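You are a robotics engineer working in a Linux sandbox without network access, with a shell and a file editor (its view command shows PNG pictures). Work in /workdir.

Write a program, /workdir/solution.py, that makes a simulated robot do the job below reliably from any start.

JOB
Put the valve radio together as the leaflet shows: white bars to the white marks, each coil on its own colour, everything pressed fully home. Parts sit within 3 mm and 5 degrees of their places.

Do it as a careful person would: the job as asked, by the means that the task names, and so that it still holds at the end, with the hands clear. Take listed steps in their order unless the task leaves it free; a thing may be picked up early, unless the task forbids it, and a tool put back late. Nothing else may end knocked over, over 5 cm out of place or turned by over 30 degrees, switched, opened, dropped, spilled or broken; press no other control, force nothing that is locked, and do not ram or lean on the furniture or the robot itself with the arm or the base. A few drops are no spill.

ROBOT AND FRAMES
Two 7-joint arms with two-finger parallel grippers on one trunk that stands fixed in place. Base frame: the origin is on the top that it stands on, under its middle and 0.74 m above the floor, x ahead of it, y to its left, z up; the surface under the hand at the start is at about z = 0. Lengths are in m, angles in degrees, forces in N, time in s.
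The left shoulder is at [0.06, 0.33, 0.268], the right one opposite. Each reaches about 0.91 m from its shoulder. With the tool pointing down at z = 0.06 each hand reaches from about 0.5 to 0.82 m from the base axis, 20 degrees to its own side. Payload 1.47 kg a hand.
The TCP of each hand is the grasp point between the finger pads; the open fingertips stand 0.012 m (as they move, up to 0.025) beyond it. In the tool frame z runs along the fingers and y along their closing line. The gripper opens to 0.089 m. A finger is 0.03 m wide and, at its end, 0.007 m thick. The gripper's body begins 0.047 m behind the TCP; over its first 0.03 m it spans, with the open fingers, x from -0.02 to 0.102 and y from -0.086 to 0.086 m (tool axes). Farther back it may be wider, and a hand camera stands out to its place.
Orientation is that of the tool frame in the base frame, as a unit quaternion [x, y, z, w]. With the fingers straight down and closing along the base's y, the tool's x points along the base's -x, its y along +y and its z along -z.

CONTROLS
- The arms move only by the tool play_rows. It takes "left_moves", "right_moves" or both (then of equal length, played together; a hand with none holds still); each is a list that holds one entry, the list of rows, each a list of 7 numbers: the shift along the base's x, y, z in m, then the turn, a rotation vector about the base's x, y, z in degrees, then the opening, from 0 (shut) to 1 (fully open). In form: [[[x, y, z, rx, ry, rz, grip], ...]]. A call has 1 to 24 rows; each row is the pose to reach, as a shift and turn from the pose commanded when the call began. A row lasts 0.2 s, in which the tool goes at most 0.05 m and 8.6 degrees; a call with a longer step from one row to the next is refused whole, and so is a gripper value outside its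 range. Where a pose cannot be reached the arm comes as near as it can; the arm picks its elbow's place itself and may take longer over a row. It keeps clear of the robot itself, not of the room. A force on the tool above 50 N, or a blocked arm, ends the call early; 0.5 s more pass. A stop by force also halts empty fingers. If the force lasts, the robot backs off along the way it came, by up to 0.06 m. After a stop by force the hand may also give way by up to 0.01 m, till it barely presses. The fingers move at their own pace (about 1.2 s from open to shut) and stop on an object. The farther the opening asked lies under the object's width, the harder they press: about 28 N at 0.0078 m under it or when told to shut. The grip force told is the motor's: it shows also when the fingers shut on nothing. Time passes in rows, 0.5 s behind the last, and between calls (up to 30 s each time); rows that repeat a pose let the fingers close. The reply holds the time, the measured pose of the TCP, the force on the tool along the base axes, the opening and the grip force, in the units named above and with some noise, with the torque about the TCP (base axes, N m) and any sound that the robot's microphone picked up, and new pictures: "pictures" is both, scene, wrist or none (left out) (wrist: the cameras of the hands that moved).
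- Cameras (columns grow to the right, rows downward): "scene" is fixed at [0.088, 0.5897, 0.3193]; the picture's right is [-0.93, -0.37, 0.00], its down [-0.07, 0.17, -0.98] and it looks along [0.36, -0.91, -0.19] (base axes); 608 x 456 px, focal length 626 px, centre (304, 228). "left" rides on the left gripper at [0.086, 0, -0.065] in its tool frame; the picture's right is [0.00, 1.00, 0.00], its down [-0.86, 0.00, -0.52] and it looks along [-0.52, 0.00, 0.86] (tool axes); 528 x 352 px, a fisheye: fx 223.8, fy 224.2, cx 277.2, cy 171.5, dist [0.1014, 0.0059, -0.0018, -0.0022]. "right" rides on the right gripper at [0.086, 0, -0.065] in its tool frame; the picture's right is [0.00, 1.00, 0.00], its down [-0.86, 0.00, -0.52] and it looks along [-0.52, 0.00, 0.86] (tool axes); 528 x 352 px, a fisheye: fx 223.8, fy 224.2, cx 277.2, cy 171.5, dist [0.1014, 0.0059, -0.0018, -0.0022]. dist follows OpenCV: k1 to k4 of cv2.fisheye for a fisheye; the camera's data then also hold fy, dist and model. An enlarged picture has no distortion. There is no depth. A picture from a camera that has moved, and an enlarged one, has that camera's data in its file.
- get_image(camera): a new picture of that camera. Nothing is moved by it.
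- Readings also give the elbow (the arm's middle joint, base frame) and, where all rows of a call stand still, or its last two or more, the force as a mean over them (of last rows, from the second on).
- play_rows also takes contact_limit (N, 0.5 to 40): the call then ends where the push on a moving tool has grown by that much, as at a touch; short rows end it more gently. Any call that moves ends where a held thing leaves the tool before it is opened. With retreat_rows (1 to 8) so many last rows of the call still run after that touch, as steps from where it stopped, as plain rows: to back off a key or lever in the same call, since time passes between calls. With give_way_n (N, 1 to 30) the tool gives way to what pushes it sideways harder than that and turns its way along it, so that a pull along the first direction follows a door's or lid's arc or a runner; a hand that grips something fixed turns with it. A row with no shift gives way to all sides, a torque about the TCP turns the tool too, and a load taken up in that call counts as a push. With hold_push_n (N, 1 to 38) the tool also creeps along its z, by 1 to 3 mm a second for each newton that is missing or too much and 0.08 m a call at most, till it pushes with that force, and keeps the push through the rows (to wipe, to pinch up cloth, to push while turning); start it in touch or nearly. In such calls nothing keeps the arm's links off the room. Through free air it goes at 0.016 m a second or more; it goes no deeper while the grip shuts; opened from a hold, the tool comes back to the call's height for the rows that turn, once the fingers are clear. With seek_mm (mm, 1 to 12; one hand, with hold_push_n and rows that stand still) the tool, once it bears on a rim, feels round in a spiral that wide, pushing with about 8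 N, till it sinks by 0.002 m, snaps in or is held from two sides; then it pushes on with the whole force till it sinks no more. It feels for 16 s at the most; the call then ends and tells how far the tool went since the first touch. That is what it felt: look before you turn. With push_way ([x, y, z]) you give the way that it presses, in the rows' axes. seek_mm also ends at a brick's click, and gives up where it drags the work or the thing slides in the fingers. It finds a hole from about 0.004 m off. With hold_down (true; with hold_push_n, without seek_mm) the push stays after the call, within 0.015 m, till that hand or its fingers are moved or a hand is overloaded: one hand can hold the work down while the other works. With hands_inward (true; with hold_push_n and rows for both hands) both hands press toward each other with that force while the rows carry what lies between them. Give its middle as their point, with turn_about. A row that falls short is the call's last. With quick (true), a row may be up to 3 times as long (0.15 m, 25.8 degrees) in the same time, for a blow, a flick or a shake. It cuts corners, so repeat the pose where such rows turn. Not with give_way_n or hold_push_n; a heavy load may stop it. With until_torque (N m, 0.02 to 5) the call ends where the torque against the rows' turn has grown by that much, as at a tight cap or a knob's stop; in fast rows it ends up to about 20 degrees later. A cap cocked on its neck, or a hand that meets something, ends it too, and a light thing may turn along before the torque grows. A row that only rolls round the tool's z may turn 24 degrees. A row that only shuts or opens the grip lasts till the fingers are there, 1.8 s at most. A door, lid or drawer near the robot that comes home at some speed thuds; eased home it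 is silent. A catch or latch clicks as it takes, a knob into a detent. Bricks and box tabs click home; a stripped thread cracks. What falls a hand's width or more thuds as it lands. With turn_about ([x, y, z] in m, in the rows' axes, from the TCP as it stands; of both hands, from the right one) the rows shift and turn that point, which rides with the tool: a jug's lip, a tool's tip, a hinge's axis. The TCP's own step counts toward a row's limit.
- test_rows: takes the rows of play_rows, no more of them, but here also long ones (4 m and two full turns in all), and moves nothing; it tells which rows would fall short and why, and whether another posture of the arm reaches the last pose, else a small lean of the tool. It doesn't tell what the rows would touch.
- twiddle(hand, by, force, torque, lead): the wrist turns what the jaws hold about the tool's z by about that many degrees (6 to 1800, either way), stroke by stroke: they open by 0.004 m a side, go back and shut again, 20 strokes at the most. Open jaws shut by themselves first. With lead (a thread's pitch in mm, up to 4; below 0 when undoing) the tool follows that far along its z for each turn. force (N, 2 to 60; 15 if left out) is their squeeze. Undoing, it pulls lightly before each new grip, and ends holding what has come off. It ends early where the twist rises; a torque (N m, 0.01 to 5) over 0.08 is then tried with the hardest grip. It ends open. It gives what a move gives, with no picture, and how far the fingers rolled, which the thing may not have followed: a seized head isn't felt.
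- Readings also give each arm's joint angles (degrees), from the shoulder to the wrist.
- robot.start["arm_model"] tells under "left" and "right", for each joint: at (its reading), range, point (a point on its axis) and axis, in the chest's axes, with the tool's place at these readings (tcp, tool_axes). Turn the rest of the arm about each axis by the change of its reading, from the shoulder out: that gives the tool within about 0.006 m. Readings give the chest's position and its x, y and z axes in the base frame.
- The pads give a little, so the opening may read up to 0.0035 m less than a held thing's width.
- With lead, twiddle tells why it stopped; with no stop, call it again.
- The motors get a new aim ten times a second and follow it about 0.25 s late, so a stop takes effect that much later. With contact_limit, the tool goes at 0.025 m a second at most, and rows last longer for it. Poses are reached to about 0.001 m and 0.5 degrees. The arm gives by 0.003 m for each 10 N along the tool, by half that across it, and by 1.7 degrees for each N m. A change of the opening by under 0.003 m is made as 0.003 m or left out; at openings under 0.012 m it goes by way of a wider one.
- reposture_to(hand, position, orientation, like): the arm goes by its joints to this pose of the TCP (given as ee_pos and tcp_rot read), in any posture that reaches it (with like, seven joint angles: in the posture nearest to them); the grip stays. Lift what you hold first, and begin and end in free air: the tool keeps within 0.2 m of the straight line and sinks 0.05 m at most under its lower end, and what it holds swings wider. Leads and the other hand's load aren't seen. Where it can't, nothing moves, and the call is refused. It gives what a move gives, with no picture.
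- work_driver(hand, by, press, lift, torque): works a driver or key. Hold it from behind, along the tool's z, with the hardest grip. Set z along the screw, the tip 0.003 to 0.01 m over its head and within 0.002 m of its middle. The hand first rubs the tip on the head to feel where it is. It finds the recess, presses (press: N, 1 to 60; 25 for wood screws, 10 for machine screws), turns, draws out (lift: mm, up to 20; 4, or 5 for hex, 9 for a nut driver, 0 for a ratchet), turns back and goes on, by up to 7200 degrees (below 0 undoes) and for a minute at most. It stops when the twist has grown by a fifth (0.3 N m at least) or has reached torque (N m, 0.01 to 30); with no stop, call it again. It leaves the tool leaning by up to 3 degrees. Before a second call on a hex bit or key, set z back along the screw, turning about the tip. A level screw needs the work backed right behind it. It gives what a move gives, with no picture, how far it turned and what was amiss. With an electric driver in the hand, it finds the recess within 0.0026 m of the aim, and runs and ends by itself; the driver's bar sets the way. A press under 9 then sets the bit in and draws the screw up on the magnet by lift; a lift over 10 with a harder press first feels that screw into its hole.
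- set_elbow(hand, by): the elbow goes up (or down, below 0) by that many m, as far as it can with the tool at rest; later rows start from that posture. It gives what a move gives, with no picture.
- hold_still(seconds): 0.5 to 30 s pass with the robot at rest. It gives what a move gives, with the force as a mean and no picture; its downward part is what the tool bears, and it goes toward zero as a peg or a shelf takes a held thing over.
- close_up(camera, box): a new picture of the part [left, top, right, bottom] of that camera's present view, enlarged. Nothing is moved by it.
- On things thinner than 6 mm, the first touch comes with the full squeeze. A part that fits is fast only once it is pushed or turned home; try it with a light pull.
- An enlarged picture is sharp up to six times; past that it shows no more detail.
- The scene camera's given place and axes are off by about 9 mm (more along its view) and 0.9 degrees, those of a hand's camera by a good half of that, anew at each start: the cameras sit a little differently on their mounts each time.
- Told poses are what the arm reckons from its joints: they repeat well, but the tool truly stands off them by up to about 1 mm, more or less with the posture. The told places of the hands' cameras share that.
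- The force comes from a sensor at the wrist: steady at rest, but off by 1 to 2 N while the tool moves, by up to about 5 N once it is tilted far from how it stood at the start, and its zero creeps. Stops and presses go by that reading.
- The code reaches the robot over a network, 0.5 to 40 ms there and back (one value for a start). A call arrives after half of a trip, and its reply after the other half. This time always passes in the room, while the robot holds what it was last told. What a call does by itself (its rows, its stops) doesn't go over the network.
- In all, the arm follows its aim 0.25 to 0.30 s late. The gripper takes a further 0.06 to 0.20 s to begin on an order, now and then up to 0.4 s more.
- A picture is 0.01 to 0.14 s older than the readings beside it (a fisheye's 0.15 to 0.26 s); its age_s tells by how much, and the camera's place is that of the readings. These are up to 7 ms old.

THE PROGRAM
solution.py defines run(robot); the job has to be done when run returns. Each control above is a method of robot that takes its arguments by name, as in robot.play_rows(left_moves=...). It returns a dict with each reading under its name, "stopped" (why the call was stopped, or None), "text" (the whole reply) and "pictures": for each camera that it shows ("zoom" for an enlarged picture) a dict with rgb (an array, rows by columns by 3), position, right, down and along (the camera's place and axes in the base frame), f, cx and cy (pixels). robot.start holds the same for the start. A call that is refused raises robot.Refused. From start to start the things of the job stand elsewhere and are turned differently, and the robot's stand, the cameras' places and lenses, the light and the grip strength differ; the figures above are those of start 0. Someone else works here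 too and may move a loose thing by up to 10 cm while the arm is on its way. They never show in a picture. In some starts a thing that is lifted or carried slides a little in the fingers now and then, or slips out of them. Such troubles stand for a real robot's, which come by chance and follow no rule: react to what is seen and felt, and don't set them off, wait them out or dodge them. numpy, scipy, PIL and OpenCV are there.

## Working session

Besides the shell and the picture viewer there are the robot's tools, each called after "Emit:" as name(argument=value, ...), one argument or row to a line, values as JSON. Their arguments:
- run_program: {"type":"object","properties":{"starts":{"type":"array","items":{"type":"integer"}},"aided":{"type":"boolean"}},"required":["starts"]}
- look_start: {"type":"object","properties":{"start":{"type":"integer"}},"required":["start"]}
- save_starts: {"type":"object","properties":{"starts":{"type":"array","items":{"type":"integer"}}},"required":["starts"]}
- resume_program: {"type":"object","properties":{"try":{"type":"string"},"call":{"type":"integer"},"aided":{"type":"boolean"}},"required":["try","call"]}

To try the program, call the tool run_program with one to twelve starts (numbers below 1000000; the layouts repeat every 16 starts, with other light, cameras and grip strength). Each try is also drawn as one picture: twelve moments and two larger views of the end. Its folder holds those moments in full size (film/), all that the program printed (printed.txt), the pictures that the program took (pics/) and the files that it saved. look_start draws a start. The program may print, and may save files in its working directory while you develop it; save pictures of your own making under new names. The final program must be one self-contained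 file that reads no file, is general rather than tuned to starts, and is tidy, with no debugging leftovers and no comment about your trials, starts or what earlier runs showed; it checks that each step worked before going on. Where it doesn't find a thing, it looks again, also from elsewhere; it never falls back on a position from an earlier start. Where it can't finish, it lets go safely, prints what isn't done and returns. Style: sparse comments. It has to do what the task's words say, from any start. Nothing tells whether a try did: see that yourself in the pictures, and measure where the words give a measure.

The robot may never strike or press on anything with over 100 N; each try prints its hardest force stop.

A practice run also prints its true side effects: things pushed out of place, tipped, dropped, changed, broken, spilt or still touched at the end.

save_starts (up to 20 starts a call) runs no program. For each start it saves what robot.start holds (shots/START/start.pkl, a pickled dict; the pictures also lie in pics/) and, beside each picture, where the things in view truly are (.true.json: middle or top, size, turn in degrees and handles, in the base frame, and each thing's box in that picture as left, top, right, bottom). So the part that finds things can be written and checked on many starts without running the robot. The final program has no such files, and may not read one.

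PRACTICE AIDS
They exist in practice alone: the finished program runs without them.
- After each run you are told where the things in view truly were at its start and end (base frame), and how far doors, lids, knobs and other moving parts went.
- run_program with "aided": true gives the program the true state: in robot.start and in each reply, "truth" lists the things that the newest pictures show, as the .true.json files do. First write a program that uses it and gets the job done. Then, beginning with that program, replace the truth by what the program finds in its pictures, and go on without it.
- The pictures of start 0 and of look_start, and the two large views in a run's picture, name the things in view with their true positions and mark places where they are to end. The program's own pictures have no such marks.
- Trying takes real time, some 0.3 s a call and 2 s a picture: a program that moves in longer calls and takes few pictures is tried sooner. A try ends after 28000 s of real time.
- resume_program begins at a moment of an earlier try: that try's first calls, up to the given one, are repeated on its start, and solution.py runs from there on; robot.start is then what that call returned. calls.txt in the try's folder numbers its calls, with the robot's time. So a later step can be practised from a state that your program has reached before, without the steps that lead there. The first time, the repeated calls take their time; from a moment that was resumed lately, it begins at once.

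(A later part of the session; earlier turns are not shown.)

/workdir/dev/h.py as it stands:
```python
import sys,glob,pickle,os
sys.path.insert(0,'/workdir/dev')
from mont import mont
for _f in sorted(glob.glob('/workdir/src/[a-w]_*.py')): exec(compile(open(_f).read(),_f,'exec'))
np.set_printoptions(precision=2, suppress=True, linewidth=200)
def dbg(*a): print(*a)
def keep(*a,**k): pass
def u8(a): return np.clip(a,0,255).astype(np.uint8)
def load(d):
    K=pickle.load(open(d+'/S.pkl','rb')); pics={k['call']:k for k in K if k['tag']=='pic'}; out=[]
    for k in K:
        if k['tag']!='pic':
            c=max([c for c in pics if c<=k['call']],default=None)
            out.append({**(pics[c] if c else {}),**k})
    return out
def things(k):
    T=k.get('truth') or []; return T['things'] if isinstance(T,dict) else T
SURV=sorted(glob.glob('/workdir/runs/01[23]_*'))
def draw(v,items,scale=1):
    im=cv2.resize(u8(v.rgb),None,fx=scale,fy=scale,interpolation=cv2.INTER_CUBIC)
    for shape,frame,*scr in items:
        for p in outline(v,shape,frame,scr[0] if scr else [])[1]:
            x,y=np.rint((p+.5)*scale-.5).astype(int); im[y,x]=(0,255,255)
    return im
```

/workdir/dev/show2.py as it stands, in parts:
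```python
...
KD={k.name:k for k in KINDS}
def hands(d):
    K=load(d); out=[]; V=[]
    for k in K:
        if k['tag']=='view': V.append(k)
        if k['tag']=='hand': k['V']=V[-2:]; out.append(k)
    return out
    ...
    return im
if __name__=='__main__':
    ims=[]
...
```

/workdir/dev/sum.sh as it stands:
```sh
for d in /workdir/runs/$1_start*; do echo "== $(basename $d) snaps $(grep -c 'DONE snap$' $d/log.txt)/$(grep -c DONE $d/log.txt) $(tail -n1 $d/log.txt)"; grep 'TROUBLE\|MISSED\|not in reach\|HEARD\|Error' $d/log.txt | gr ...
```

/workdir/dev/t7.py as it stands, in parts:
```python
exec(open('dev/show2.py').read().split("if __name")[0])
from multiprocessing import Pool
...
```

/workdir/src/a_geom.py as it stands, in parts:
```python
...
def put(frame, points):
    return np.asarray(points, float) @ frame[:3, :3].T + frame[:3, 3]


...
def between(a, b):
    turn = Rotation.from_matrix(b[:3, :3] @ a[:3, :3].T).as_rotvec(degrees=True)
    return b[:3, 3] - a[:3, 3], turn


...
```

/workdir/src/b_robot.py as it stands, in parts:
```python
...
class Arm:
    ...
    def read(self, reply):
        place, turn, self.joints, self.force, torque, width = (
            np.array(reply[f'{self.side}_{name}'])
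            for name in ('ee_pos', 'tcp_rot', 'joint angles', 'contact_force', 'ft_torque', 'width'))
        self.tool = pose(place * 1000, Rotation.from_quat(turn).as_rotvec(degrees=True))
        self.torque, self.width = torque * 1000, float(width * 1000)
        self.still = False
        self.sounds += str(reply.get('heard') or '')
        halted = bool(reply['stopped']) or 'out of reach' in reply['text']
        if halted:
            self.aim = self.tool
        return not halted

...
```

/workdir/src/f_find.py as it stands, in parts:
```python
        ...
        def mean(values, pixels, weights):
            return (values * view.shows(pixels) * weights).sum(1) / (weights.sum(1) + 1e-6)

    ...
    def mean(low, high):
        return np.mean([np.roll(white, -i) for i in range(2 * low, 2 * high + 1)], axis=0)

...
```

Emit:
run_program(
  starts=[32,33,34,35,36,37,38,39,40,41,43,46],
  aided=true,
)

```text
start 32: the program ran to its end; ended at 1025 s after 649 calls; force stops 2, the hardest at 50 N; side effects: none; picture: runs/018_start32/film.png
truly, at the start (base frame, m): radio chassis middle [0.323, -0.065, 0.028], turned -90.0 degrees; small valve middle [0.346, -0.267, 0.055], turned 88.0 degrees; small valve middle [0.341, -0.392, 0.055], turned 88.0 degrees; small valve middle [0.339, -0.452, 0.055], turned 88.0 degrees; big valve middle [0.344, -0.329, 0.068], turned 88.0 degrees; red coil middle [0.282, -0.326, 0.042], turned 88.0 degrees; green coil middle [0.277, -0.45, 0.042], turned 88.0 degrees; screening can middle [0.415, -0.368, 0.037], turned 90.0 degrees; screening can middle [0.497, -0.447, 0.037], turned 92.0 degrees; brown crystal middle [0.279, -0.39, 0.03], turned 88.0 degrees; yellow voltage plug middle [0.284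, -0.264, 0.025], turned 88.0 degrees; small cream knob middle [0.414, -0.236, 0.01], turned 113.0 degrees; big black knob middle [0.41, -0.302, 0.01], turned 92.0 degrees; small cream knob middle [0.461, -0.205, 0.01], turned 63.0 degrees; valve block middle [0.311, -0.358, 0.01], turned -92.0 degrees; leaflet middle [0.604, -0.177, 0.133], turned -86.0 degrees
truly, at the end (base frame, m): radio chassis middle [0.323, -0.065, 0.028], turned -90.0 degrees; small valve middle [0.378, 0.038, 0.08], turned 90.0 degrees; small valve middle [0.378, -0.094, 0.08], turned 90.0 degrees; small valve middle [0.378, -0.028, 0.08], turned 90.0 degrees; big valve middle [0.378, -0.164, 0.093], turned 90.0 degrees; red coil middle [0.323, 0.03, 0.072], turned 90.0 degrees; green coil middle [0.323, -0.047, 0.072], turned 90.0 degrees; screening can middle [0.323, 0.03, 0.079], turned 150.0 degrees; screening can middle [0.323, -0.047, 0.079], turned 153.0 degrees; brown crystal middle [0.323, -0.115, 0.055], turned 90.0 degrees; yellow voltage plug middle [0.323, -0.17, 0.05], turned -90.0 degrees; small cream knob middle [0.266, -0.163, 0.055], turned 172.0 degrees; big black knob middle [0.266, -0.077, 0.055], turned 143.0 degrees; small cream knob middle [0.266, 0.027, 0.055], turned 103.0 degrees; teal cell middle [0.27, 0.242, 0.038], turned 160.0 degrees; teal cell middle [0.27, 0.2, 0.038], turned 90.0 degrees

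start 33: the program ran to its end; ended at 1060 s after 653 calls; force stops 0; side effects: none; picture: runs/018_start33/film.png
truly, at the start (base frame, m): radio chassis middle [0.323, -0.065, 0.028], turned -90.0 degrees; small valve middle [0.296, -0.281, 0.055], turned 90.0 degrees; small valve middle [0.295, -0.407, 0.055], turned 90.0 degrees; small valve middle [0.295, -0.467, 0.055], turned 90.0 degrees; big valve middle [0.296, -0.343, 0.068], turned 90.0 degrees; red coil middle [0.234, -0.343, 0.042], turned 90.0 degrees; green coil middle [0.233, -0.467, 0.042], turned 90.0 degrees; screening can middle [0.449, -0.384, 0.037], turned 100.0 degrees; screening can middle [0.438, -0.469, 0.037], turned 63.0 degrees; brown crystal middle [0.233, -0.407, 0.03], turned 90.0 degrees; yellow voltage plug middle [0.234, -0.281, 0.025], turned 90.0 degrees; small cream knob middle [0.374, -0.241, 0.01], turned 103.0 degrees; big black knob middle [0.427, -0.295, 0.01], turned 84.0 degrees; small cream knob middle [0.467, -0.134, 0.01], turned 55.0 degrees; leaflet middle [0.608, -0.135, 0.133], turned -90.0 degrees; teal cell middle [0.316, 0.158, 0.038], turned 10.0 degrees
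truly, at the end (base frame, m): radio chassis middle [0.323, -0.065, 0.028], turned -90.0 degrees; small valve middle [0.378, 0.038, 0.08], turned 90.0 degrees; small valve middle [0.378, -0.028, 0.08], turned 90.0 degrees; small valve middle [0.378, -0.094, 0.08], turned 90.0 degrees; big valve middle [0.378, -0.164, 0.093], turned 90.0 degrees; red coil middle [0.323, 0.03, 0.072], turned 90.0 degrees; screening can middle [0.323, 0.03, 0.079], turned 160.0 degrees; screening can middle [0.323, -0.047, 0.079], turned 133.0 degrees; brown crystal middle [0.323, -0.115, 0.055], turned -90.0 degrees; yellow voltage plug middle [0.323, -0.17, 0.05], turned -90.0 degrees; small cream knob middle [0.266, -0.163, 0.055], turned -147.0 degrees; big black knob middle [0.266, -0.077, 0.055], turned 123.0 degrees; small cream knob middle [0.266, 0.027, 0.055], turned 85.0 degrees; teal cell middle [0.27, 0.242, 0.038], turned 160.0 degrees; teal cell middle [0.27, 0.2, 0.038], turned 90.0 degrees; teal cell middle [0.316, 0.242, 0.038], turned -60.0 degrees

start 34: the program ran to its end; ended at 1044 s after 654 calls; force stops 0; side effects: none; picture: runs/018_start34/film.png
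truly, at the start (base frame, m): radio chassis middle [0.323, -0.065, 0.028], turned -90.0 degrees; small valve middle [0.302, -0.261, 0.055], turned 88.0 degrees; small valve middle [0.299, -0.387, 0.055], turned 88.0 degrees; small valve middle [0.298, -0.447, 0.055], turned 88.0 degrees; big valve middle [0.301, -0.323, 0.068], turned 88.0 degrees; red coil middle [0.239, -0.322, 0.042], turned 88.0 degrees; green coil middle [0.236, -0.446, 0.042], turned 88.0 degrees; screening can middle [0.411, -0.384, 0.037], turned 94.0 degrees; screening can middle [0.38, -0.455, 0.037], turned 76.0 degrees; brown crystal middle [0.237, -0.386, 0.03], turned 88.0 degrees; yellow voltage plug middle [0.24, -0.26, 0.025], turned 88.0 degrees; small cream knob middle [0.398, -0.238, 0.01], turned 92.0 degrees; big black knob middle [0.405, -0.299, 0.01], turned 82.0 degrees; small cream knob middle [0.47, -0.168, 0.01], turned 91.0 degrees; valve block middle [0.269, -0.354, 0.01], turned -92.0 degrees; teal cell middle [0.316, 0.158, 0.038], turned 10.0 degrees
truly, at the end (base frame, m): radio chassis middle [0.323, -0.065, 0.028], turned -90.0 degrees; small valve middle [0.378, 0.038, 0.08], turned 90.0 degrees; small valve middle [0.378, -0.094, 0.08], turned 90.0 degrees; small valve middle [0.378, -0.028, 0.08], turned 90.0 degrees; big valve middle [0.378, -0.164, 0.093], turned 90.0 degrees; red coil middle [0.323, 0.03, 0.072], turned 90.0 degrees; green coil middle [0.323, -0.047, 0.073], turned 90.0 degrees; screening can middle [0.323, 0.03, 0.079], turned 154.0 degrees; screening can middle [0.323, -0.047, 0.079], turned 145.0 degrees; brown crystal middle [0.323, -0.115, 0.055], turned -90.0 degrees; yellow voltage plug middle [0.323, -0.17, 0.05], turned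 -90.0 degrees; small cream knob middle [0.266, 0.027, 0.055], turned 138.0 degrees; big black knob middle [0.266, -0.077, 0.055], turned 119.0 degrees; small cream knob middle [0.266, -0.163, 0.055], turned 130.0 degrees; teal cell middle [0.27, 0.242, 0.038], turned 160.0 degrees; teal cell middle [0.27, 0.2, 0.038], turned 90.0 degrees

start 35: the program ran to its end; ended at 1074 s after 642 calls; force stops 0; side effects: none; picture: runs/018_start35/film.png
truly, at the start (base frame, m): radio chassis middle [0.273, -0.215, 0.028], turned -90.0 degrees; small valve middle [0.145, -0.429, 0.055], turned 118.0 degrees; small valve middle [0.203, -0.54, 0.055], turned 118.0 degrees; small valve middle [0.23, -0.594, 0.055], turned 118.0 degrees; big valve middle [0.173, -0.484, 0.068], turned 118.0 degrees; red coil middle [0.118, -0.512, 0.042], turned 118.0 degrees; green coil middle [0.175, -0.622, 0.042], turned 118.0 degrees; screening can middle [0.313, -0.461, 0.037], turned 88.0 degrees; screening can middle [0.411, -0.577, 0.037], turned 79.0 degrees; brown crystal middle [0.148, -0.569, 0.03], turned 118.0 degrees; yellow voltage plug middle [0.09, -0.457, 0.025], turned 118.0 degrees; small cream knob middle [0.409, -0.276, 0.01], turned 105.0 degrees; big black knob middle [0.387, -0.449, 0.01], turned 60.0 degrees; small cream knob middle [0.408, -0.374, 0.01], turned 66.0 degrees; green contact board middle [0.36, 0.05, 0.021], turned -90.0 degrees; board rest middle [0.36, 0.05, 0.007], turned -90.0 degrees
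truly, at the end (base frame, m): radio chassis middle [0.273, -0.215, 0.028], turned -90.0 degrees; small valve middle [0.328, -0.244, 0.08], turned 90.0 degrees; small valve middle [0.328, -0.178, 0.08], turned 90.0 degrees; small valve middle [0.328, -0.112, 0.08], turned 90.0 degrees; big valve middle [0.328, -0.314, 0.093], turned 90.0 degrees; screening can middle [0.273, -0.12, 0.079], turned 158.0 degrees; screening can middle [0.273, -0.197, 0.079], turned 149.0 degrees; brown crystal middle [0.273, -0.265, 0.055], turned -90.0 degrees; yellow voltage plug middle [0.273, -0.32, 0.05], turned 90.0 degrees; small cream knob middle [0.216, -0.123, 0.055], turned 154.0 degrees; big black knob middle [0.216, -0.227, 0.055], turned 119.0 degrees; small cream knob middle [0.216, -0.313, 0.055], turned 93.0 degrees; teal cell middle [0.22, 0.092, 0.038], turned 160.0 degrees; teal cell middle [0.22, 0.05, 0.038], turned 90.0 degrees; teal cell middle [0.266, 0.092, 0.038], turned -60.0 degrees; teal cell middle [0.266, 0.05, 0.038], turned 80.0 degrees

start 36: the program ran to its end; ended at 1094 s after 670 calls; force stops 1, the hardest at 50 N; side effects: none; picture: runs/018_start36/film.png
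truly, at the start (base frame, m): radio chassis middle [0.323, -0.165, 0.028], turned -90.0 degrees; small valve middle [0.29, -0.417, 0.055], turned 65.0 degrees; small valve middle [0.237, -0.531, 0.055], turned 65.0 degrees; small valve middle [0.211, -0.585, 0.055], turned 65.0 degrees; big valve middle [0.264, -0.473, 0.068], turned 65.0 degrees; red coil middle [0.208, -0.447, 0.042], turned 65.0 degrees; green coil middle [0.155, -0.559, 0.042], turned 65.0 degrees; screening can middle [0.453, -0.473, 0.037], turned 91.0 degrees; screening can middle [0.445, -0.584, 0.037], turned 121.0 degrees; brown crystal middle [0.18, -0.505, 0.03], turned 65.0 degrees; yellow voltage plug middle [0.234, -0.391, 0.025], turned 65.0 degrees; small cream knob middle [0.457, -0.268, 0.01], turned 78.0 degrees; big black knob middle [0.384, -0.45, 0.01], turned 66.0 degrees; small cream knob middle [0.441, -0.344, 0.01], turned 121.0 degrees; teal cell middle [0.316, 0.058, 0.038], turned 10.0 degrees; green contact board middle [0.41, 0.1, 0.021], turned -90.0 degrees
truly, at the end (base frame, m): radio chassis middle [0.323, -0.165, 0.028], turned -90.0 degrees; small valve middle [0.378, -0.062, 0.08], turned 90.0 degrees; small valve middle [0.378, -0.128, 0.08], turned 90.0 degrees; small valve middle [0.378, -0.194, 0.08], turned 90.0 degrees; big valve middle [0.378, -0.264, 0.093], turned 90.0 degrees; screening can middle [0.323, -0.07, 0.079], turned 151.0 degrees; screening can middle [0.323, -0.147, 0.079], turned -162.0 degrees; brown crystal middle [0.323, -0.215, 0.055], turned -90.0 degrees; yellow voltage plug middle [0.323, -0.27, 0.05], turned -90.0 degrees; small cream knob middle [0.266, -0.263, 0.055], turned 91.0 degrees; big black knob middle [0.266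, -0.177, 0.055], turned 126.0 degrees; small cream knob middle [0.266, -0.073, 0.055], turned 171.0 degrees; teal cell middle [0.27, 0.142, 0.038], turned 160.0 degrees; teal cell middle [0.27, 0.1, 0.038], turned 90.0 degrees; teal cell middle [0.316, 0.142, 0.038], turned -60.0 degrees; teal cell middle [0.316, 0.1, 0.038], turned 80.0 degrees

start 37: the program ran to its end; ended at 1131 s after 645 calls; force stops 0; side effects: none; picture: runs/018_start37/film.png
truly, at the start (base frame, m): radio chassis middle [0.323, -0.065, 0.028], turned -90.0 degrees; small valve middle [0.219, -0.294, 0.055], turned 103.0 degrees; small valve middle [0.248, -0.417, 0.055], turned 103.0 degrees; small valve middle [0.262, -0.475, 0.055], turned 103.0 degrees; big valve middle [0.233, -0.355, 0.068], turned 103.0 degrees; red coil middle [0.173, -0.369, 0.042], turned 103.0 degrees; green coil middle [0.202, -0.49, 0.042], turned 103.0 degrees; screening can middle [0.356, -0.341, 0.037], turned 122.0 degrees; screening can middle [0.389, -0.467, 0.037], turned 75.0 degrees; brown crystal middle [0.188, -0.431, 0.03], turned 103.0 degrees; yellow voltage plug middle [0.159, -0.309, 0.025], turned 103.0 degrees; small cream knob middle [0.332, -0.275, 0.01], turned 118.0 degrees; big black knob middle [0.454, -0.317, 0.01], turned 86.0 degrees; small cream knob middle [0.439, -0.169, 0.01], turned 83.0 degrees; leaflet middle [0.602, -0.125, 0.133], turned -88.0 degrees; teal cell middle [0.316, 0.158, 0.038], turned 10.0 degrees
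truly, at the end (base frame, m): radio chassis middle [0.323, -0.065, 0.028], turned -90.0 degrees; small valve middle [0.378, -0.094, 0.08], turned 90.0 degrees; small valve middle [0.378, -0.028, 0.08], turned 90.0 degrees; small valve middle [0.378, 0.038, 0.08], turned 90.0 degrees; big valve middle [0.378, -0.164, 0.093], turned 90.0 degrees; red coil middle [0.323, 0.03, 0.072], turned 90.0 degrees; green coil middle [0.323, -0.047, 0.072], turned 90.0 degrees; screening can middle [0.323, 0.03, 0.079], turned -177.0 degrees; screening can middle [0.323, -0.047, 0.079], turned 175.0 degrees; brown crystal middle [0.323, -0.115, 0.055], turned -90.0 degrees; yellow voltage plug middle [0.159, -0.309, 0.025], turned 103.0 degrees; small cream knob middle [0.266, 0.027, 0.055], turned 168.0 degrees; big black knob middle [0.266, -0.077, 0.055], turned 137.0 degrees; small cream knob middle [0.266, -0.163, 0.055], turned 94.0 degrees; teal cell middle [0.27, 0.242, 0.038], turned 160.0 degrees; teal cell middle [0.27, 0.2, 0.038], turned 90.0 degrees

start 38: the program did not end by itself; ended at 94 s after 36 calls; force stops 0; side effects: none; picture: runs/018_start38/film.png
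truly, at the start (base frame, m): radio chassis middle [0.323, -0.065, 0.028], turned -90.0 degrees; small valve middle [0.288, -0.308, 0.055], turned 82.0 degrees; small valve middle [0.269, -0.432, 0.055], turned 82.0 degrees; small valve middle [0.261, -0.492, 0.055], turned 82.0 degrees; big valve middle [0.279, -0.369, 0.068], turned 82.0 degrees; red coil middle [0.217, -0.36, 0.042], turned 82.0 degrees; green coil middle [0.199, -0.483, 0.042], turned 82.0 degrees; screening can middle [0.464, -0.359, 0.037], turned 86.0 degrees; screening can middle [0.368, -0.362, 0.037], turned 99.0 degrees; brown crystal middle [0.208, -0.424, 0.03], turned 82.0 degrees; yellow voltage plug middle [0.226, -0.299, 0.025], turned 82.0 degrees; small cream knob middle [0.368, -0.3, 0.01], turned 84.0 degrees; big black knob middle [0.455, -0.182, 0.01], turned 100.0 degrees; small cream knob middle [0.438, -0.24, 0.01], turned 81.0 degrees; leaflet middle [0.617, -0.197, 0.133], turned -93.0 degrees; valve block middle [0.243, -0.395, 0.01], turned -98.0 degrees
truly, at the end (base frame, m): radio chassis middle [0.323, -0.065, 0.028], turned -90.0 degrees; small valve middle [0.288, -0.308, 0.055], turned 82.0 degrees; small valve middle [0.269, -0.432, 0.055], turned 82.0 degrees; small valve middle [0.261, -0.492, 0.055], turned 82.0 degrees; big valve middle [0.279, -0.369, 0.068], turned 82.0 degrees; red coil middle [0.217, -0.36, 0.042], turned 82.0 degrees; green coil middle [0.199, -0.483, 0.042], turned 82.0 degrees; screening can middle [0.464, -0.359, 0.037], turned 86.0 degrees; screening can middle [0.368, -0.362, 0.037], turned 99.0 degrees; brown crystal middle [0.208, -0.424, 0.03], turned 82.0 degrees; yellow voltage plug middle [0.226, -0.299, 0.025],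 turned 82.0 degrees; small cream knob middle [0.368, -0.3, 0.01], turned 84.0 degrees; big black knob middle [0.455, -0.182, 0.01], turned 100.0 degrees; small cream knob middle [0.438, -0.24, 0.01], turned 81.0 degrees; teal cell middle [0.27, 0.242, 0.038], turned 160.0 degrees; teal cell middle [0.27, 0.2, 0.038], turned 90.0 degrees

start 39: the program did not end by itself; ended at 95 s after 36 calls; force stops 0; side effects: none; picture: runs/018_start39/film.png
truly, at the start (base frame, m): radio chassis middle [0.323, -0.065, 0.028], turned -90.0 degrees; small valve middle [0.305, -0.294, 0.055], turned 71.0 degrees; small valve middle [0.264, -0.413, 0.055], turned 71.0 degrees; small valve middle [0.245, -0.47, 0.055], turned 71.0 degrees; big valve middle [0.285, -0.352, 0.068], turned 71.0 degrees; red coil middle [0.226, -0.332, 0.042], turned 71.0 degrees; green coil middle [0.186, -0.45, 0.042], turned 71.0 degrees; screening can middle [0.441, -0.383, 0.037], turned 69.0 degrees; screening can middle [0.425, -0.483, 0.037], turned 81.0 degrees; brown crystal middle [0.206, -0.393, 0.03], turned 71.0 degrees; yellow voltage plug middle [0.246, -0.274, 0.025], turned 71.0 degrees; small cream knob middle [0.451, -0.11, 0.01], turned 110.0 degrees; big black knob middle [0.407, -0.309, 0.01], turned 121.0 degrees; small cream knob middle [0.465, -0.293, 0.01], turned 85.0 degrees; valve block middle [0.246, -0.372, 0.01], turned -109.0 degrees; teal cell middle [0.316, 0.158, 0.038], turned 10.0 degrees
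truly, at the end (base frame, m): radio chassis middle [0.323, -0.065, 0.028], turned -90.0 degrees; small valve middle [0.305, -0.294, 0.055], turned 71.0 degrees; small valve middle [0.264, -0.413, 0.055], turned 71.0 degrees; small valve middle [0.245, -0.47, 0.055], turned 71.0 degrees; big valve middle [0.285, -0.352, 0.068], turned 71.0 degrees; red coil middle [0.226, -0.332, 0.042], turned 71.0 degrees; green coil middle [0.186, -0.45, 0.042], turned 71.0 degrees; screening can middle [0.441, -0.383, 0.037], turned 69.0 degrees; screening can middle [0.425, -0.483, 0.037], turned 81.0 degrees; brown crystal middle [0.206, -0.393, 0.03], turned 71.0 degrees; yellow voltage plug middle [0.246, -0.274, 0.025], turned 71.0 degrees; small cream knob middle [0.451, -0.11, 0.01], turned 110.0 degrees; big black knob middle [0.407, -0.309, 0.01], turned 121.0 degrees; small cream knob middle [0.465, -0.293, 0.01], turned 85.0 degrees; teal cell middle [0.27, 0.242, 0.038], turned 160.0 degrees; teal cell middle [0.27, 0.2, 0.038], turned 90.0 degrees

start 40: the program ran to its end; ended at 1043 s after 660 calls; force stops 0; side effects: none; picture: runs/018_start40/film.png
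truly, at the start (base frame, m): radio chassis middle [0.323, -0.065, 0.028], turned -90.0 degrees; small valve middle [0.343, -0.285, 0.055], turned 91.0 degrees; small valve middle [0.345, -0.411, 0.055], turned 91.0 degrees; small valve middle [0.347, -0.471, 0.055], turned 91.0 degrees; big valve middle [0.344, -0.347, 0.068], turned 91.0 degrees; red coil middle [0.282, -0.348, 0.042], turned 91.0 degrees; green coil middle [0.285, -0.472, 0.042], turned 91.0 degrees; screening can middle [0.434, -0.363, 0.037], turned 80.0 degrees; screening can middle [0.481, -0.445, 0.037], turned 114.0 degrees; brown crystal middle [0.283, -0.412, 0.03], turned 91.0 degrees; yellow voltage plug middle [0.281, -0.286, 0.025], turned 91.0 degrees; small cream knob middle [0.457, -0.133, 0.01], turned 61.0 degrees; big black knob middle [0.43, -0.288, 0.01], turned 90.0 degrees; small cream knob middle [0.408, -0.233, 0.01], turned 75.0 degrees; leaflet middle [0.609, -0.141, 0.133], turned -94.0 degrees; valve block middle [0.314, -0.378, 0.01], turned -89.0 degrees
truly, at the end (base frame, m): radio chassis middle [0.323, -0.065, 0.028], turned -90.0 degrees; small valve middle [0.378, 0.038, 0.08], turned 90.0 degrees; small valve middle [0.378, -0.028, 0.08], turned 90.0 degrees; small valve middle [0.378, -0.094, 0.08], turned 90.0 degrees; big valve middle [0.378, -0.164, 0.093], turned 90.0 degrees; red coil middle [0.323, 0.03, 0.072], turned 90.0 degrees; green coil middle [0.323, -0.047, 0.072], turned 90.0 degrees; screening can middle [0.323, 0.03, 0.079], turned 140.0 degrees; screening can middle [0.323, -0.047, 0.079], turned 175.0 degrees; brown crystal middle [0.323, -0.115, 0.055], turned 90.0 degrees; yellow voltage plug middle [0.323, -0.17, 0.05], turned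 -90.0 degrees; small cream knob middle [0.266, 0.027, 0.055], turned 93.0 degrees; big black knob middle [0.266, -0.077, 0.055], turned 130.0 degrees; small cream knob middle [0.266, -0.163, 0.055], turned -171.0 degrees; teal cell middle [0.27, 0.242, 0.038], turned 160.0 degrees; teal cell middle [0.27, 0.2, 0.038], turned 90.0 degrees

start 41: the program ran to its end; ended at 1029 s after 663 calls; force stops 1, the hardest at 50 N; side effects: none; picture: runs/018_start41/film.png
truly, at the start (base frame, m): radio chassis middle [0.323, -0.065, 0.028], turned -90.0 degrees; small valve middle [0.327, -0.306, 0.055], turned 90.0 degrees; small valve middle [0.326, -0.432, 0.055], turned 90.0 degrees; small valve middle [0.326, -0.492, 0.055], turned 90.0 degrees; big valve middle [0.326, -0.368, 0.068], turned 90.0 degrees; red coil middle [0.264, -0.368, 0.042], turned 90.0 degrees; green coil middle [0.264, -0.492, 0.042], turned 90.0 degrees; screening can middle [0.454, -0.377, 0.037], turned 64.0 degrees; screening can middle [0.406, -0.481, 0.037], turned 94.0 degrees; brown crystal middle [0.264, -0.432, 0.03], turned 90.0 degrees; yellow voltage plug middle [0.265, -0.306, 0.025], turned 90.0 degrees; small cream knob middle [0.474, -0.168, 0.01], turned 104.0 degrees; big black knob middle [0.44, -0.307, 0.01], turned 104.0 degrees; small cream knob middle [0.417, -0.249, 0.01], turned 96.0 degrees; valve block middle [0.295, -0.399, 0.01], turned -90.0 degrees; teal cell middle [0.316, 0.158, 0.038], turned 10.0 degrees
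truly, at the end (base frame, m): radio chassis middle [0.323, -0.065, 0.028], turned -90.0 degrees; small valve middle [0.378, 0.038, 0.08], turned 90.0 degrees; small valve middle [0.378, -0.028, 0.08], turned 90.0 degrees; small valve middle [0.378, -0.094, 0.08], turned 90.0 degrees; big valve middle [0.378, -0.164, 0.093], turned 90.0 degrees; red coil middle [0.323, 0.03, 0.072], turned 90.0 degrees; green coil middle [0.323, -0.047, 0.072], turned 90.0 degrees; screening can middle [0.323, 0.03, 0.079], turned 124.0 degrees; screening can middle [0.323, -0.047, 0.079], turned 165.0 degrees; brown crystal middle [0.323, -0.115, 0.056], turned 90.0 degrees; yellow voltage plug middle [0.323, -0.17, 0.05], turned -90.0 degrees; small cream knob middle [0.266, -0.163, 0.055], turned 116.0 degrees; big black knob middle [0.266, -0.077, 0.055], turned 154.0 degrees; small cream knob middle [0.266, 0.027, 0.055], turned 149.0 degrees; teal cell middle [0.27, 0.242, 0.038], turned 160.0 degrees; teal cell middle [0.27, 0.2, 0.038], turned 90.0 degrees

start 43: the program ran to its end; ended at 1169 s after 683 calls; force stops 1, the hardest at 50 N; side effects: none; picture: runs/018_start43/film.png
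truly, at the start (base frame, m): radio chassis middle [0.273, -0.215, 0.028], turned -90.0 degrees; small valve middle [0.122, -0.43, 0.055], turned 113.0 degrees; small valve middle [0.172, -0.546, 0.055], turned 113.0 degrees; small valve middle [0.195, -0.601, 0.055], turned 113.0 degrees; big valve middle [0.146, -0.487, 0.068], turned 113.0 degrees; red coil middle [0.089, -0.512, 0.042], turned 113.0 degrees; green coil middle [0.138, -0.625, 0.042], turned 113.0 degrees; screening can middle [0.389, -0.522, 0.037], turned 77.0 degrees; screening can middle [0.37, -0.629, 0.037], turned 71.0 degrees; brown crystal middle [0.115, -0.57, 0.03], turned 113.0 degrees; yellow voltage plug middle [0.065, -0.455, 0.025], turned 113.0 degrees; small cream knob middle [0.341, -0.389, 0.01], turned 74.0 degrees; big black knob middle [0.294, -0.506, 0.01], turned 95.0 degrees; small cream knob middle [0.292, -0.401, 0.01], turned 109.0 degrees; teal cell middle [0.266, 0.008, 0.038], turned 10.0 degrees; green contact board middle [0.36, 0.05, 0.021], turned -90.0 degrees
truly, at the end (base frame, m): radio chassis middle [0.273, -0.215, 0.028], turned -90.0 degrees; small valve middle [0.328, -0.244, 0.08], turned 90.0 degrees; small valve middle [0.328, -0.178, 0.08], turned 90.0 degrees; small valve middle [0.328, -0.112, 0.08], turned 90.0 degrees; big valve middle [0.328, -0.314, 0.093], turned 90.0 degrees; screening can middle [0.273, -0.12, 0.079], turned 146.0 degrees; screening can middle [0.273, -0.197, 0.079], turned 136.0 degrees; brown crystal middle [0.273, -0.265, 0.055], turned -90.0 degrees; yellow voltage plug middle [0.273, -0.32, 0.05], turned 90.0 degrees; small cream knob middle [0.216, -0.313, 0.055], turned 93.0 degrees; big black knob middle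 [0.216, -0.227, 0.055], turned 158.0 degrees; small cream knob middle [0.216, -0.123, 0.055], turned -179.0 degrees; teal cell middle [0.22, 0.092, 0.038], turned 160.0 degrees; teal cell middle [0.22, 0.05, 0.038], turned 90.0 degrees; teal cell middle [0.266, 0.092, 0.038], turned -60.0 degrees; teal cell middle [0.266, 0.05, 0.038], turned 80.0 degrees

start 46: the program ran to its end; ended at 1095 s after 647 calls; force stops 0; side effects: none; picture: runs/018_start46/film.png
truly, at the start (base frame, m): radio chassis middle [0.273, -0.215, 0.028], turned -90.0 degrees; small valve middle [0.107, -0.439, 0.055], turned 121.0 degrees; small valve middle [0.172, -0.547, 0.055], turned 121.0 degrees; small valve middle [0.203, -0.599, 0.055], turned 121.0 degrees; big valve middle [0.139, -0.492, 0.068], turned 121.0 degrees; red coil middle [0.086, -0.524, 0.042], turned 121.0 degrees; green coil middle [0.15, -0.63, 0.042], turned 121.0 degrees; screening can middle [0.305, -0.451, 0.037], turned 67.0 degrees; screening can middle [0.325, -0.598, 0.037], turned 68.0 degrees; brown crystal middle [0.119, -0.579, 0.03], turned 121.0 degrees; yellow voltage plug middle [0.054, -0.471, 0.025], turned 121.0 degrees; small cream knob middle [0.401, -0.348, 0.01], turned 101.0 degrees; big black knob middle [0.374, -0.471, 0.01], turned 82.0 degrees; small cream knob middle [0.38, -0.41, 0.01], turned 117.0 degrees; valve block middle [0.128, -0.535, 0.01], turned -59.0 degrees; green contact board middle [0.36, 0.05, 0.021], turned -90.0 degrees
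truly, at the end (base frame, m): radio chassis middle [0.273, -0.215, 0.028], turned -90.0 degrees; small valve middle [0.328, -0.244, 0.08], turned 90.0 degrees; small valve middle [0.328, -0.178, 0.08], turned 90.0 degrees; big valve middle [0.328, -0.314, 0.093], turned 90.0 degrees; screening can middle [0.273, -0.12, 0.079], turned 137.0 degrees; screening can middle [0.273, -0.197, 0.079], turned 148.0 degrees; brown crystal middle [0.273, -0.265, 0.055], turned -90.0 degrees; yellow voltage plug middle [0.273, -0.32, 0.05], turned 90.0 degrees; small cream knob middle [0.216, -0.313, 0.055], turned 111.0 degrees; big black knob middle [0.216, -0.227, 0.055], turned 175.0 degrees; small cream knob middle [0.216, -0.123, 0.055], turned -172.0 degrees; teal cell middle [0.22, 0.092, 0.038], turned 160.0 degrees; teal cell middle [0.22, 0.05, 0.038], turned 90.0 degrees; teal cell middle [0.266, 0.092, 0.038], turned -60.0 degrees; teal cell middle [0.266, 0.05, 0.038], turned 80.0 degrees; teal cell middle [0.22, 0.008, 0.038], turned -130.0 degrees
```

```bash
cd /workdir; sh dev/sum.sh 018; tail -n 22 runs/018_start38/log.txt | cut -c1-160; grep -h "^witness" runs/018_*/log.txt | awk 'NR%3==0' | head -12;  grep -h "short\|itself" runs/018_*/detail.txt | sed 's/->.*\[\(.\)\(left\|right\) hand/[\2/' | cut -c1-300 | head
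```

```text
== 018_start32 snaps 13/13 calls 649 real 1618 cpu 233
== 018_start33 snaps 13/13 calls 653 real 1685 cpu 264
== 018_start34 snaps 13/13 calls 654 real 1691 cpu 265
 MISSED 10.091640733639053;
== 018_start35 snaps 13/13 calls 642 real 1734 cpu 293
== 018_start36 snaps 13/13 calls 670 real 1755 cpu 288
TROUBLE can it is not where it was;
== 018_start37 snaps 12/12 calls 645 real 1874 cpu 361
TROUBLE plug the fingers met something;TROUBLE plug the fingers met something;
== 018_start38 snaps 0/0 cream knob [(0.51, array([ 368., -298.])), (0.48, array([ 438., -238.])), (0.1, array([ 118., -303.]))]
== 018_start39 snaps 0/0 cream knob [(0.59, array([ 464., -293.])), (0.57, array([ 450., -110.])), (0.11, array([ 566., -528.]))]
== 018_start40 snaps 13/13 calls 660 real 1671 cpu 248
== 018_start41 snaps 13/13 calls 663 real 1624 cpu 241
== 018_start43 snaps 13/13 calls 683 real 1861 cpu 328
 MISSED 10.212610476446628;TROUBLE can it is not where it was;
== 018_start46 snaps 13/13 calls 647 real 1761 cpu 282
  jump [326. -55. 200.] [  7. -12.  40. 130.   1.  66. -44.] [ 2.  0. -2.  0. -0. -0.  0.]
  jump [ 360. -124.  154.] [  68.  -18.  -43.  145.   10.   50. -100.] [-2.  1.  2. -0.  1.  0. -1.]
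  jump [334. -64. 191.] [  30.  -18.   15.  142.    1.   52. -136.] [ 1.  0. -1.  0. -0. -0.  0.]
calib [28, 28, 28, 28, 28] [-0.32 -1.36 -4.59  0.08  0.06  0.13] [321.83 -64.51   0.89] [ 0.16  0.12 -0.21] 0.23574726709313154 [0.96 0.15]
  jump [ 379. -195.  243.] [ 14. -38.  12. 152.   0.  50.  24.] [-1. -0.  0.  0.  1. -0. -0.]
wall -477.99999999999994 leaflet 0.7479299715591686 [ 521.04 -191.4     0.89]
  jump [ 380. -195.  264.] [ 14. -39.  11. 149.  -0.  53.  24.] [-1. -0.  1.  0.  1. -0. -1.]
  jump [ 371. -400.  264.] [ -0. -43. -18. 149.   1.  61. -50.] [ 0. -0. -0.  0. -0. -0.  0.]
  jump [ 262. -394.  269.] [ -11.  -53.  -11.  150.    1.   85. -108.] [ 2. -0. -1. -0. -1.  0.  1.]
rack 0.4096328079016131 [ 243.4  -392.81    0.89] -8.379612720414773
small valve [0.57, 0.63, 0.57]
big valve [0.65]
red coil [0.64]
green coil [0.64]
can []
crystal [0.57]
plug [0.67]
black knob []
cream knob []
can [(0.54, array([ 463., -357.])), (0.51, array([ 367., -360.])), (0.1, array([ 377., -527.]))]
black knob [(0.7, array([ 455., -180.])), (0.14, array([ 365., -298.])), (0.12, array([ 433., -235.]))]
cream knob [(0.51, array([ 368., -298.])), (0.48, array([ 438., -238.])), (0.1, array([ 118., -303.]))]
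witness [ 1.06 -6.13  5.41] [ 0.18  0.4  -0.06] 0.6217409457391277
witness [ 6.34 -2.21  3.64] [ 0.24  0.34 -0.42] 0.577046209312235
witness [-1.71 -3.47  3.01] [ 0.09  0.01 -0.23] 0.6095395861527785
witness [-3.81 -4.71  3.25] [ 0.13 -0.17  0.05] 0.5699554848678654
witness [4.65 5.47 3.23] [ 0.34 -0.45  0.19] 0.18130496801863455
witness [-0.24 -0.06 -4.49] [-0.55  0.38 -0.46] 0.5734738919823745
witness [-1.26 -2.97 11.34] [-0.36 -0.09 -0.89] 0.5769047040154138
witness [ 2.88 -1.24 -5.28] [-0.22 -0.39  0.01] 0.5694359938694988
witness [-6.3   2.32 -3.84] [-0.16 -0.   -0.36] 0.5774447448655616
witness [ 1.46 -5.   -3.37] [ 0.14 -0.35 -0.56] 0.5653064310667137
483 play_rows {'right_moves': ([-0.0011, -0.0003, -0.036, -0.0, 0.0, -0.1253, 0.3708], 3), 'contact_limit': 8} [right out of reach, approached as far as the arm can: row 2 (row 2: the arm would meet the robot's body; short by 0.003 m and 0.0 degrees)"]
486 play_rows {'right_moves': ([0.0, 0.0, 0.1602, 0.0, 0.0, 0.0, 0.3708], 6)} [right out of reach, approached as far as the arm can: row 1 (row 1: the arm would meet the robot's body; short by 0.029 m and 0.0 degrees)"]
505 play_rows {'right_moves': ([-0.0014, -0.0001, -0.036, -0.0, -0.0, -0.5075, 0.3708], 3), 'contact_limit': 8} [right out of reach, approached as far as the arm can: row 2 (row 2: the arm would meet the robot's body; short by 0.011 m and 0.0 degrees)"]
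508 play_rows {'right_moves': ([0.0, 0.0, 0.1526, 0.0, 0.0, 0.0, 0.3708], 6)} [right out of reach, approached as far as the arm can: row 1 (row 1: the arm would meet the robot's body; short by 0.027 m and 0.0 degrees)"]
```

```bash
cd /workdir && ls runs/018_start38; cat runs/018_start38/printed.txt | tail -5; tail -n 3 runs/018_start38/calls.txt | cut -c1-200; tail -n 2 runs/018_start38/detail.txt | cut -c1-200; free -m; cat /sys/fs/cgroup/memory.max /sys/fs/cgroup/memory.events 2>/dev/null; df -h /workdir | tail -1; du -sh runs; for s in 36 43; do grep -B4 -A14 "TROUBLE can" runs/018_start$s/log.txt | grep -v '\[\]$\|jump' | cut -c1-200; done
```

```text
calls.txt
detail.txt
film
film.png
log.txt
pics
printed.txt
solution.py
34 94.1 s hold_still
35 94.1 s close_up
36 94.2 s close_up
35 close_up {'camera': 'left', 'box': [254, 126, 353, 225]} -> None ['5.14 times; it has an f, cx and cy of its own']
36 close_up {'camera': 'left', 'box': [249, 81, 375, 207]} -> None ['3.88 times; it has an f, cx and cy of its own']
               total        used        free      shared  buff/cache   available
Mem:            3984         376        3271          13         567        3608
Swap:              0           0           0
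/dev/vda        252G  4.1G   78G   5% /
2.5G	runs
can plan -80 0 -5 cost 4 tight 0 0 stops 1 0 lift 190 [ -58.   -6.   25.  119.   -1.   63. -132.]
 locate [-0.26  0.3   0.  ] [ 445.51 -584.11   -0.12] 0.0 q0.82 p0.94 bar None TRUTH screening can [ 445. -584.   37.] yaw 121.0 tilt 0
 locate [-0.41  0.62  0.  ] [ 445.11 -583.49   -0.12] 0.0 q0.04 p0.70 bar None TRUTH screening can [ 507. -594.   37.] yaw 125.0 tilt 0
TROUBLE can it is not where it was
rack 0.6471084487305496 [ 223.94 -488.31   -0.12] -25.083562308813246
small valve [0.15, 0.2, 0.19]
big valve [0.14]
red coil [0.21]
green coil [0.16]
crystal [0.81]
plug [0.76]
can [(0.75, array([ 508., -595.])), (0.12, array([ 144., -625.])), (0.12, array([  70., -626.]))]
can plan -90 0 -5 cost 2 tight 0 0 stops 0 0 lift 190 [ -63.  -12.   19.  125.    0.   62. -134.]
 locate [0.08 0.51 0.  ] [ 369.79 -629.38   -0.36] 0.0 q0.80 p0.96 bar None TRUTH screening can [ 370. -629.   37.] yaw 71.0 tilt 0
 locate [-0.16 -0.67  0.  ] [ 369.62 -630.05   -0.36] 0.0 q0.04 p0.61 bar None TRUTH screening can [ 409. -569.   37.] yaw 72.0 tilt 0
TROUBLE can it is not where it was
rack 0.7248060514690152 [ 130.21 -527.52   -0.36] 23.33053873771213
small valve [0.17, 0.16, 0.16]
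big valve [0.13]
red coil [0.16]
green coil [0.17]
crystal [0.93]
plug [0.81]
can [(0.75, array([ 408., -569.])), (0.13, array([ 423., -529.])), (0.11, array([  87., -676.]))]
```

```bash
cd /workdir && grep -B5 "TROUBLE plug" runs/018_start37/log.txt | cut -c1-200; sed -n '474,487p' runs/018_start37/detail.txt | cut -c1-520 | sed 's/contact_force/F/; s/ft_torque=[^]]*]//; s/tcp_rot=[^]]*]//'
```

```text
 DONE snap
plug plan -180 0 -25 cost 18 tight 2 0 stops 2 2 lift 171 [ 14. -55.  -1. 158.  -1. 102.   0.]
  jump [ 164. -308.  222.] [ 14. -55.  -1. 158.  -1. 102.   0.] [-0. -0.  0.  0.  0. -0. -0.]
 locate [-0.15  0.21  0.  ] [ 157.22 -309.16   18.67] 12.9 q0.79 p0.90 bar None TRUTH yellow voltage plug [ 159. -309.   25.] yaw 103.0 tilt 0
 locate [-1.08 -0.25  0.  ] [ 156.14 -309.41   18.67] 12.8 q0.55 p0.40 bar None TRUTH yellow voltage plug [ 159. -309.   25.] yaw 103.0 tilt 0
TROUBLE plug the fingers met something
--
cream knob [(0.65, array([ 438., -170.])), (0.59, array([ 331., -276.])), (0.15, array([ 562., -528.]))]
plug plan -180 0 -25 cost 19 tight 3 0 stops 2 2 lift 171 [ 14. -55.  -1. 158.  -1. 102.   0.]
  jump [ 164. -308.  222.] [ 14. -55.  -1. 158.  -1. 102.   0.] [-1. -0.  0.  0.  0. -0. -0.]
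 locate [0.19 0.1  0.  ] [ 157.2  -309.43   18.67] 13.4 q0.79 p0.89 bar None TRUTH yellow voltage plug [ 159. -309.   25.] yaw 103.0 tilt 0
 locate [-1.42 -0.    0.  ] [ 155.78 -309.44   18.67] 12.9 q0.61 p0.42 bar None TRUTH yellow voltage plug [ 159. -309.   25.] yaw 103.0 tilt 0
TROUBLE plug the fingers met something
474 play_rows {'right_moves': ([0.0, 0.0, 0.0921, 0.0, 0.0, 0.0, 0.0], 6)} -> ee_pos=[0.3214, -0.1163, 0.2143]  F=[-0.4, -0.2, -0.1]  width=0.0 joint angles=[39.1, -25.1, 0.1, 143.5, 0.1, 61.5, -126.0] 820.7 []
475 play_rows {'right_moves': ([0.0, 0.0, 0.0, 0.0, 0.0, 0.0, 0.3708], 2)} -> ee_pos=[0.3215, -0.1162, 0.2141]  F=[-0.3, 0.0, -0.2]  width=0.0327 joint angles=[39.0, -25.1, 0.2, 143.5, 0.1, 61.4, -125.7] 823.5 []
476 reposture_to {'hand': 'right', 'position': [0.164, -0.308, 0.222], 'like': [13.626, -54.769, -0.697, 157.793, -0.585, 101.975, 0.0], 'orientation': [0.97, 0.114, -0.215, 0.025]} -> ee_pos=[0.1645, -0.3074, 0.2223]  F=[-0.3, 0.3, -0.3]  width=0.0327 joint angles=[13.2, -55.0, -0.2, 157.9, -0.4, 101.9, -0.3] 826.7 []
477 test_rows {'right_moves': ([0.0, 0.0, -0.1713, 0.0, 0.0, 0.0, 0.3708], 6)} -> None ['every row is in reach']
478 hold_still {'seconds': 0.5} -> ee_pos=[0.1647, -0.3074, 0.2225]  F=[-0.1, 0.3, -0.1]  width=0.0327 joint angles=[13.2, -54.9, -0.3, 157.8, -0.3, 102.0, -0.4] 827.7 []
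479 close_up {'camera': 'right', 'box': [231, 3, 321, 93]} -> None ['4.57 times; it has an f, cx and cy of its own']
480 play_rows {'right_moves': ([-0.0001, 0.0002, -0.1353, 0.0, 0.0, -0.4781, 0.3708], 8)} -> ee_pos=[0.1639, -0.3078, 0.0874]  F=[-0.1, -0.3, 0.0]  width=0.0327 joint angles=[12.7, -43.1, -0.3, 175.7, -0.4, 72.6, -0.3] 830.1 []
481 hold_still {'seconds': 0.5} -> ee_pos=[0.164, -0.3077, 0.0876]  F=[-0.2, -0.2, 0.1]  width=0.0327 joint angles=[12.7, -43.2, -0.3, 175.7, -0.4, 72.6, -0.3] 831.1 []
482 close_up {'camera': 'right', 'box': [223, 96, 329, 202]} -> None ['4.78 times; it has an f, cx and cy of its own']
483 play_rows {'right_moves': ([-0.0011, -0.0003, -0.036, -0.0, 0.0, -0.1253, 0.3708], 3), 'contact_limit': 8} -> ee_pos=[0.1632, -0.3077, 0.0548]  F=[0.1, -0.1, 0.0]  width=0.0327 joint angles=[12.7, -35.2, -0.3, 178.2, -0.3, 62.1, -0.2] 833.2 ["right hand out of reach, approached as far as the arm can: row 2 (row 2: the arm would meet the robot's body; short by 0.003 m and 0.0 degrees)"]
484 hold_still {'seconds': 0.5} -> ee_pos=[0.1632, -0.3077, 0.0548]  F=[-0.2, -0.2, 0.1]  width=0.0327 joint angles=[12.7, -35.3, -0.3, 178.3, -0.3, 62.2, -0.3] 834.2 []
485 get_image {'camera': 'right'} -> None ['taken']
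486 play_rows {'right_moves': ([0.0, 0.0, 0.1602, 0.0, 0.0, 0.0, 0.3708], 6)} -> ee_pos=[0.1633, -0.3075, 0.057]  F=[0.0, -0.3, -0.2]  width=0.0327 joint angles=[12.7, -35.9, -0.3, 178.2, -0.3, 62.8, -0.3] 834.9 ["right hand out of reach, approached as far as the arm can: row 1 (row 1: the arm would meet the robot's body; short by 0.029 m and 0.0 degrees)"]
487 play_rows {'right_moves': ([0.0, 0.0, 0.0, 0.0, 0.0, 0.0, 1.0], 2)} -> ee_pos=[0.1634, -0.3075, 0.0577]  F=[-0.3, 0.0, -0.2]  width=0.0884 joint angles=[12.7, -36.1, -0.3, 178.1, -0.3, 63.1, -0.3] 836.9 []
```

```bash
cd /workdir && cat > dev/hs.py <<'E'
exec(open('dev/show2.py').read().split("if __name")[0])
import re
def lite(d):
    return [{a:b for a,b in k.items() if a not in('pic','V')} for k in hands(d)]
for d in sorted(glob.glob(f'runs/{sys.argv[1]}_*')):
    if not os.path.exists(d+'/S.pkl'): continue
    out=[]; E=[]
    for i,k in enumerate(lite(d)):
        kind=KD[k['kind']]; sh,tu=between(k['hold'],inv(k['tool'])@k['frame'])
        c=put(k['frame'],(kind.shape.height-(kind.stroke if kind.period else 0))/2*Z)
        T=things(k); t=min(T,key=lambda t:norm(np.multiply(t['centre'],1000)-c)) if T else None
        e=c-np.multiply(t['centre'],1000) if t else 0*c
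        if norm(e)>25: e=0*e
        else: E.append(e)
        if norm(sh)>3 or norm(tu)>4 or norm(e[:2])>1.9: out.append(re.sub(' +',' ',f"  {i} {k['kind']} {sh.round(1)} {tu.round(1)} err {e.round(1)}"))
    print(d[5:],np.mean(E,0).round(1),np.std(E,0).round(1)); [print(o) for o in out]
E
python dev/hs.py 018; grep -h "in hand" runs/018*/log.txt | sed 's/.* q\(0\...\) .*TRUTH \([a-z ]*\).*/\1 \2/' | sort | head -8 | tr '\n' ';'
```

```text
018_start32 [-0.5  0.   0.1] [0.4 0.2 0.3]
018_start33 [ 0.   0.6 -0.1] [0.3 0.4 0.4]
018_start34 [-0.3  0.3  0.3] [0.4 0.4 0.2]
 1 small valve [-0.6 3.1 -1.4] [-2.9 0.2 0.8] err [-0.4 -0.1 0.2]
 8 crystal [-0.6 -0.1 3.2] [0.1 0. 0.1] err [ 0.3 -0.2 -0.3]
018_start35 [-0.1  0.4 -0.3] [0.3 0.4 0.3]
018_start36 [ 0.5  0.3 -0.3] [0.8 0.6 0.7]
 1 small valve [ 0.4 -0.8 -0.9] [-0.1 -0.2 -2.8] err [1. 1.6 0.9]
 5 green coil [-0.7 0.2 -0.2] [ 0.1 -0.1 4.9] err [ 0.4 0.2 -0.6]
 10 plug [-2. 0.5 1.6] [-0. 0.9 -0.3] err [ 2.4 0.7 -1.6]
018_start37 [-0.  -0.5 -1.4] [0.4 0.5 0.6]
018_start40 [-0.3  0.2  0. ] [0.5 0.4 0.4]
 7 can [-0.2 -0.3 7.5] [ 0. -0.2 0. ] err [-0.2 0.2 0.2]
018_start41 [ 0.8 -0.2  0.1] [0.8 0.4 0.6]
 9 plug [-2.9 -0.4 1.8] [-0. 1.8 -0.1] err [ 2. -0.3 -1. ]
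 10 plug [ 0.2 0.2 -0.1] [ 0. -0.9 -0.1] err [ 2.4 0.1 -1.4]
018_start43 [-0.2 -0.3 -0.7] [0.3 0.3 0.4]
018_start46 [ 0.1 -0.9  0.2] [0.3 0.5 0.2]
 9 plug [ 0.7 -0.6 -0.5] [-0.5 0.6 1.2] err [-0.3 -2.1 0.5]
0.43 red coil ;0.43 small valve ;0.44 small valve ;0.46 small valve ;0.47 big valve ;0.48 screening can ;0.51 screening can ;0.53 green coil ;
```

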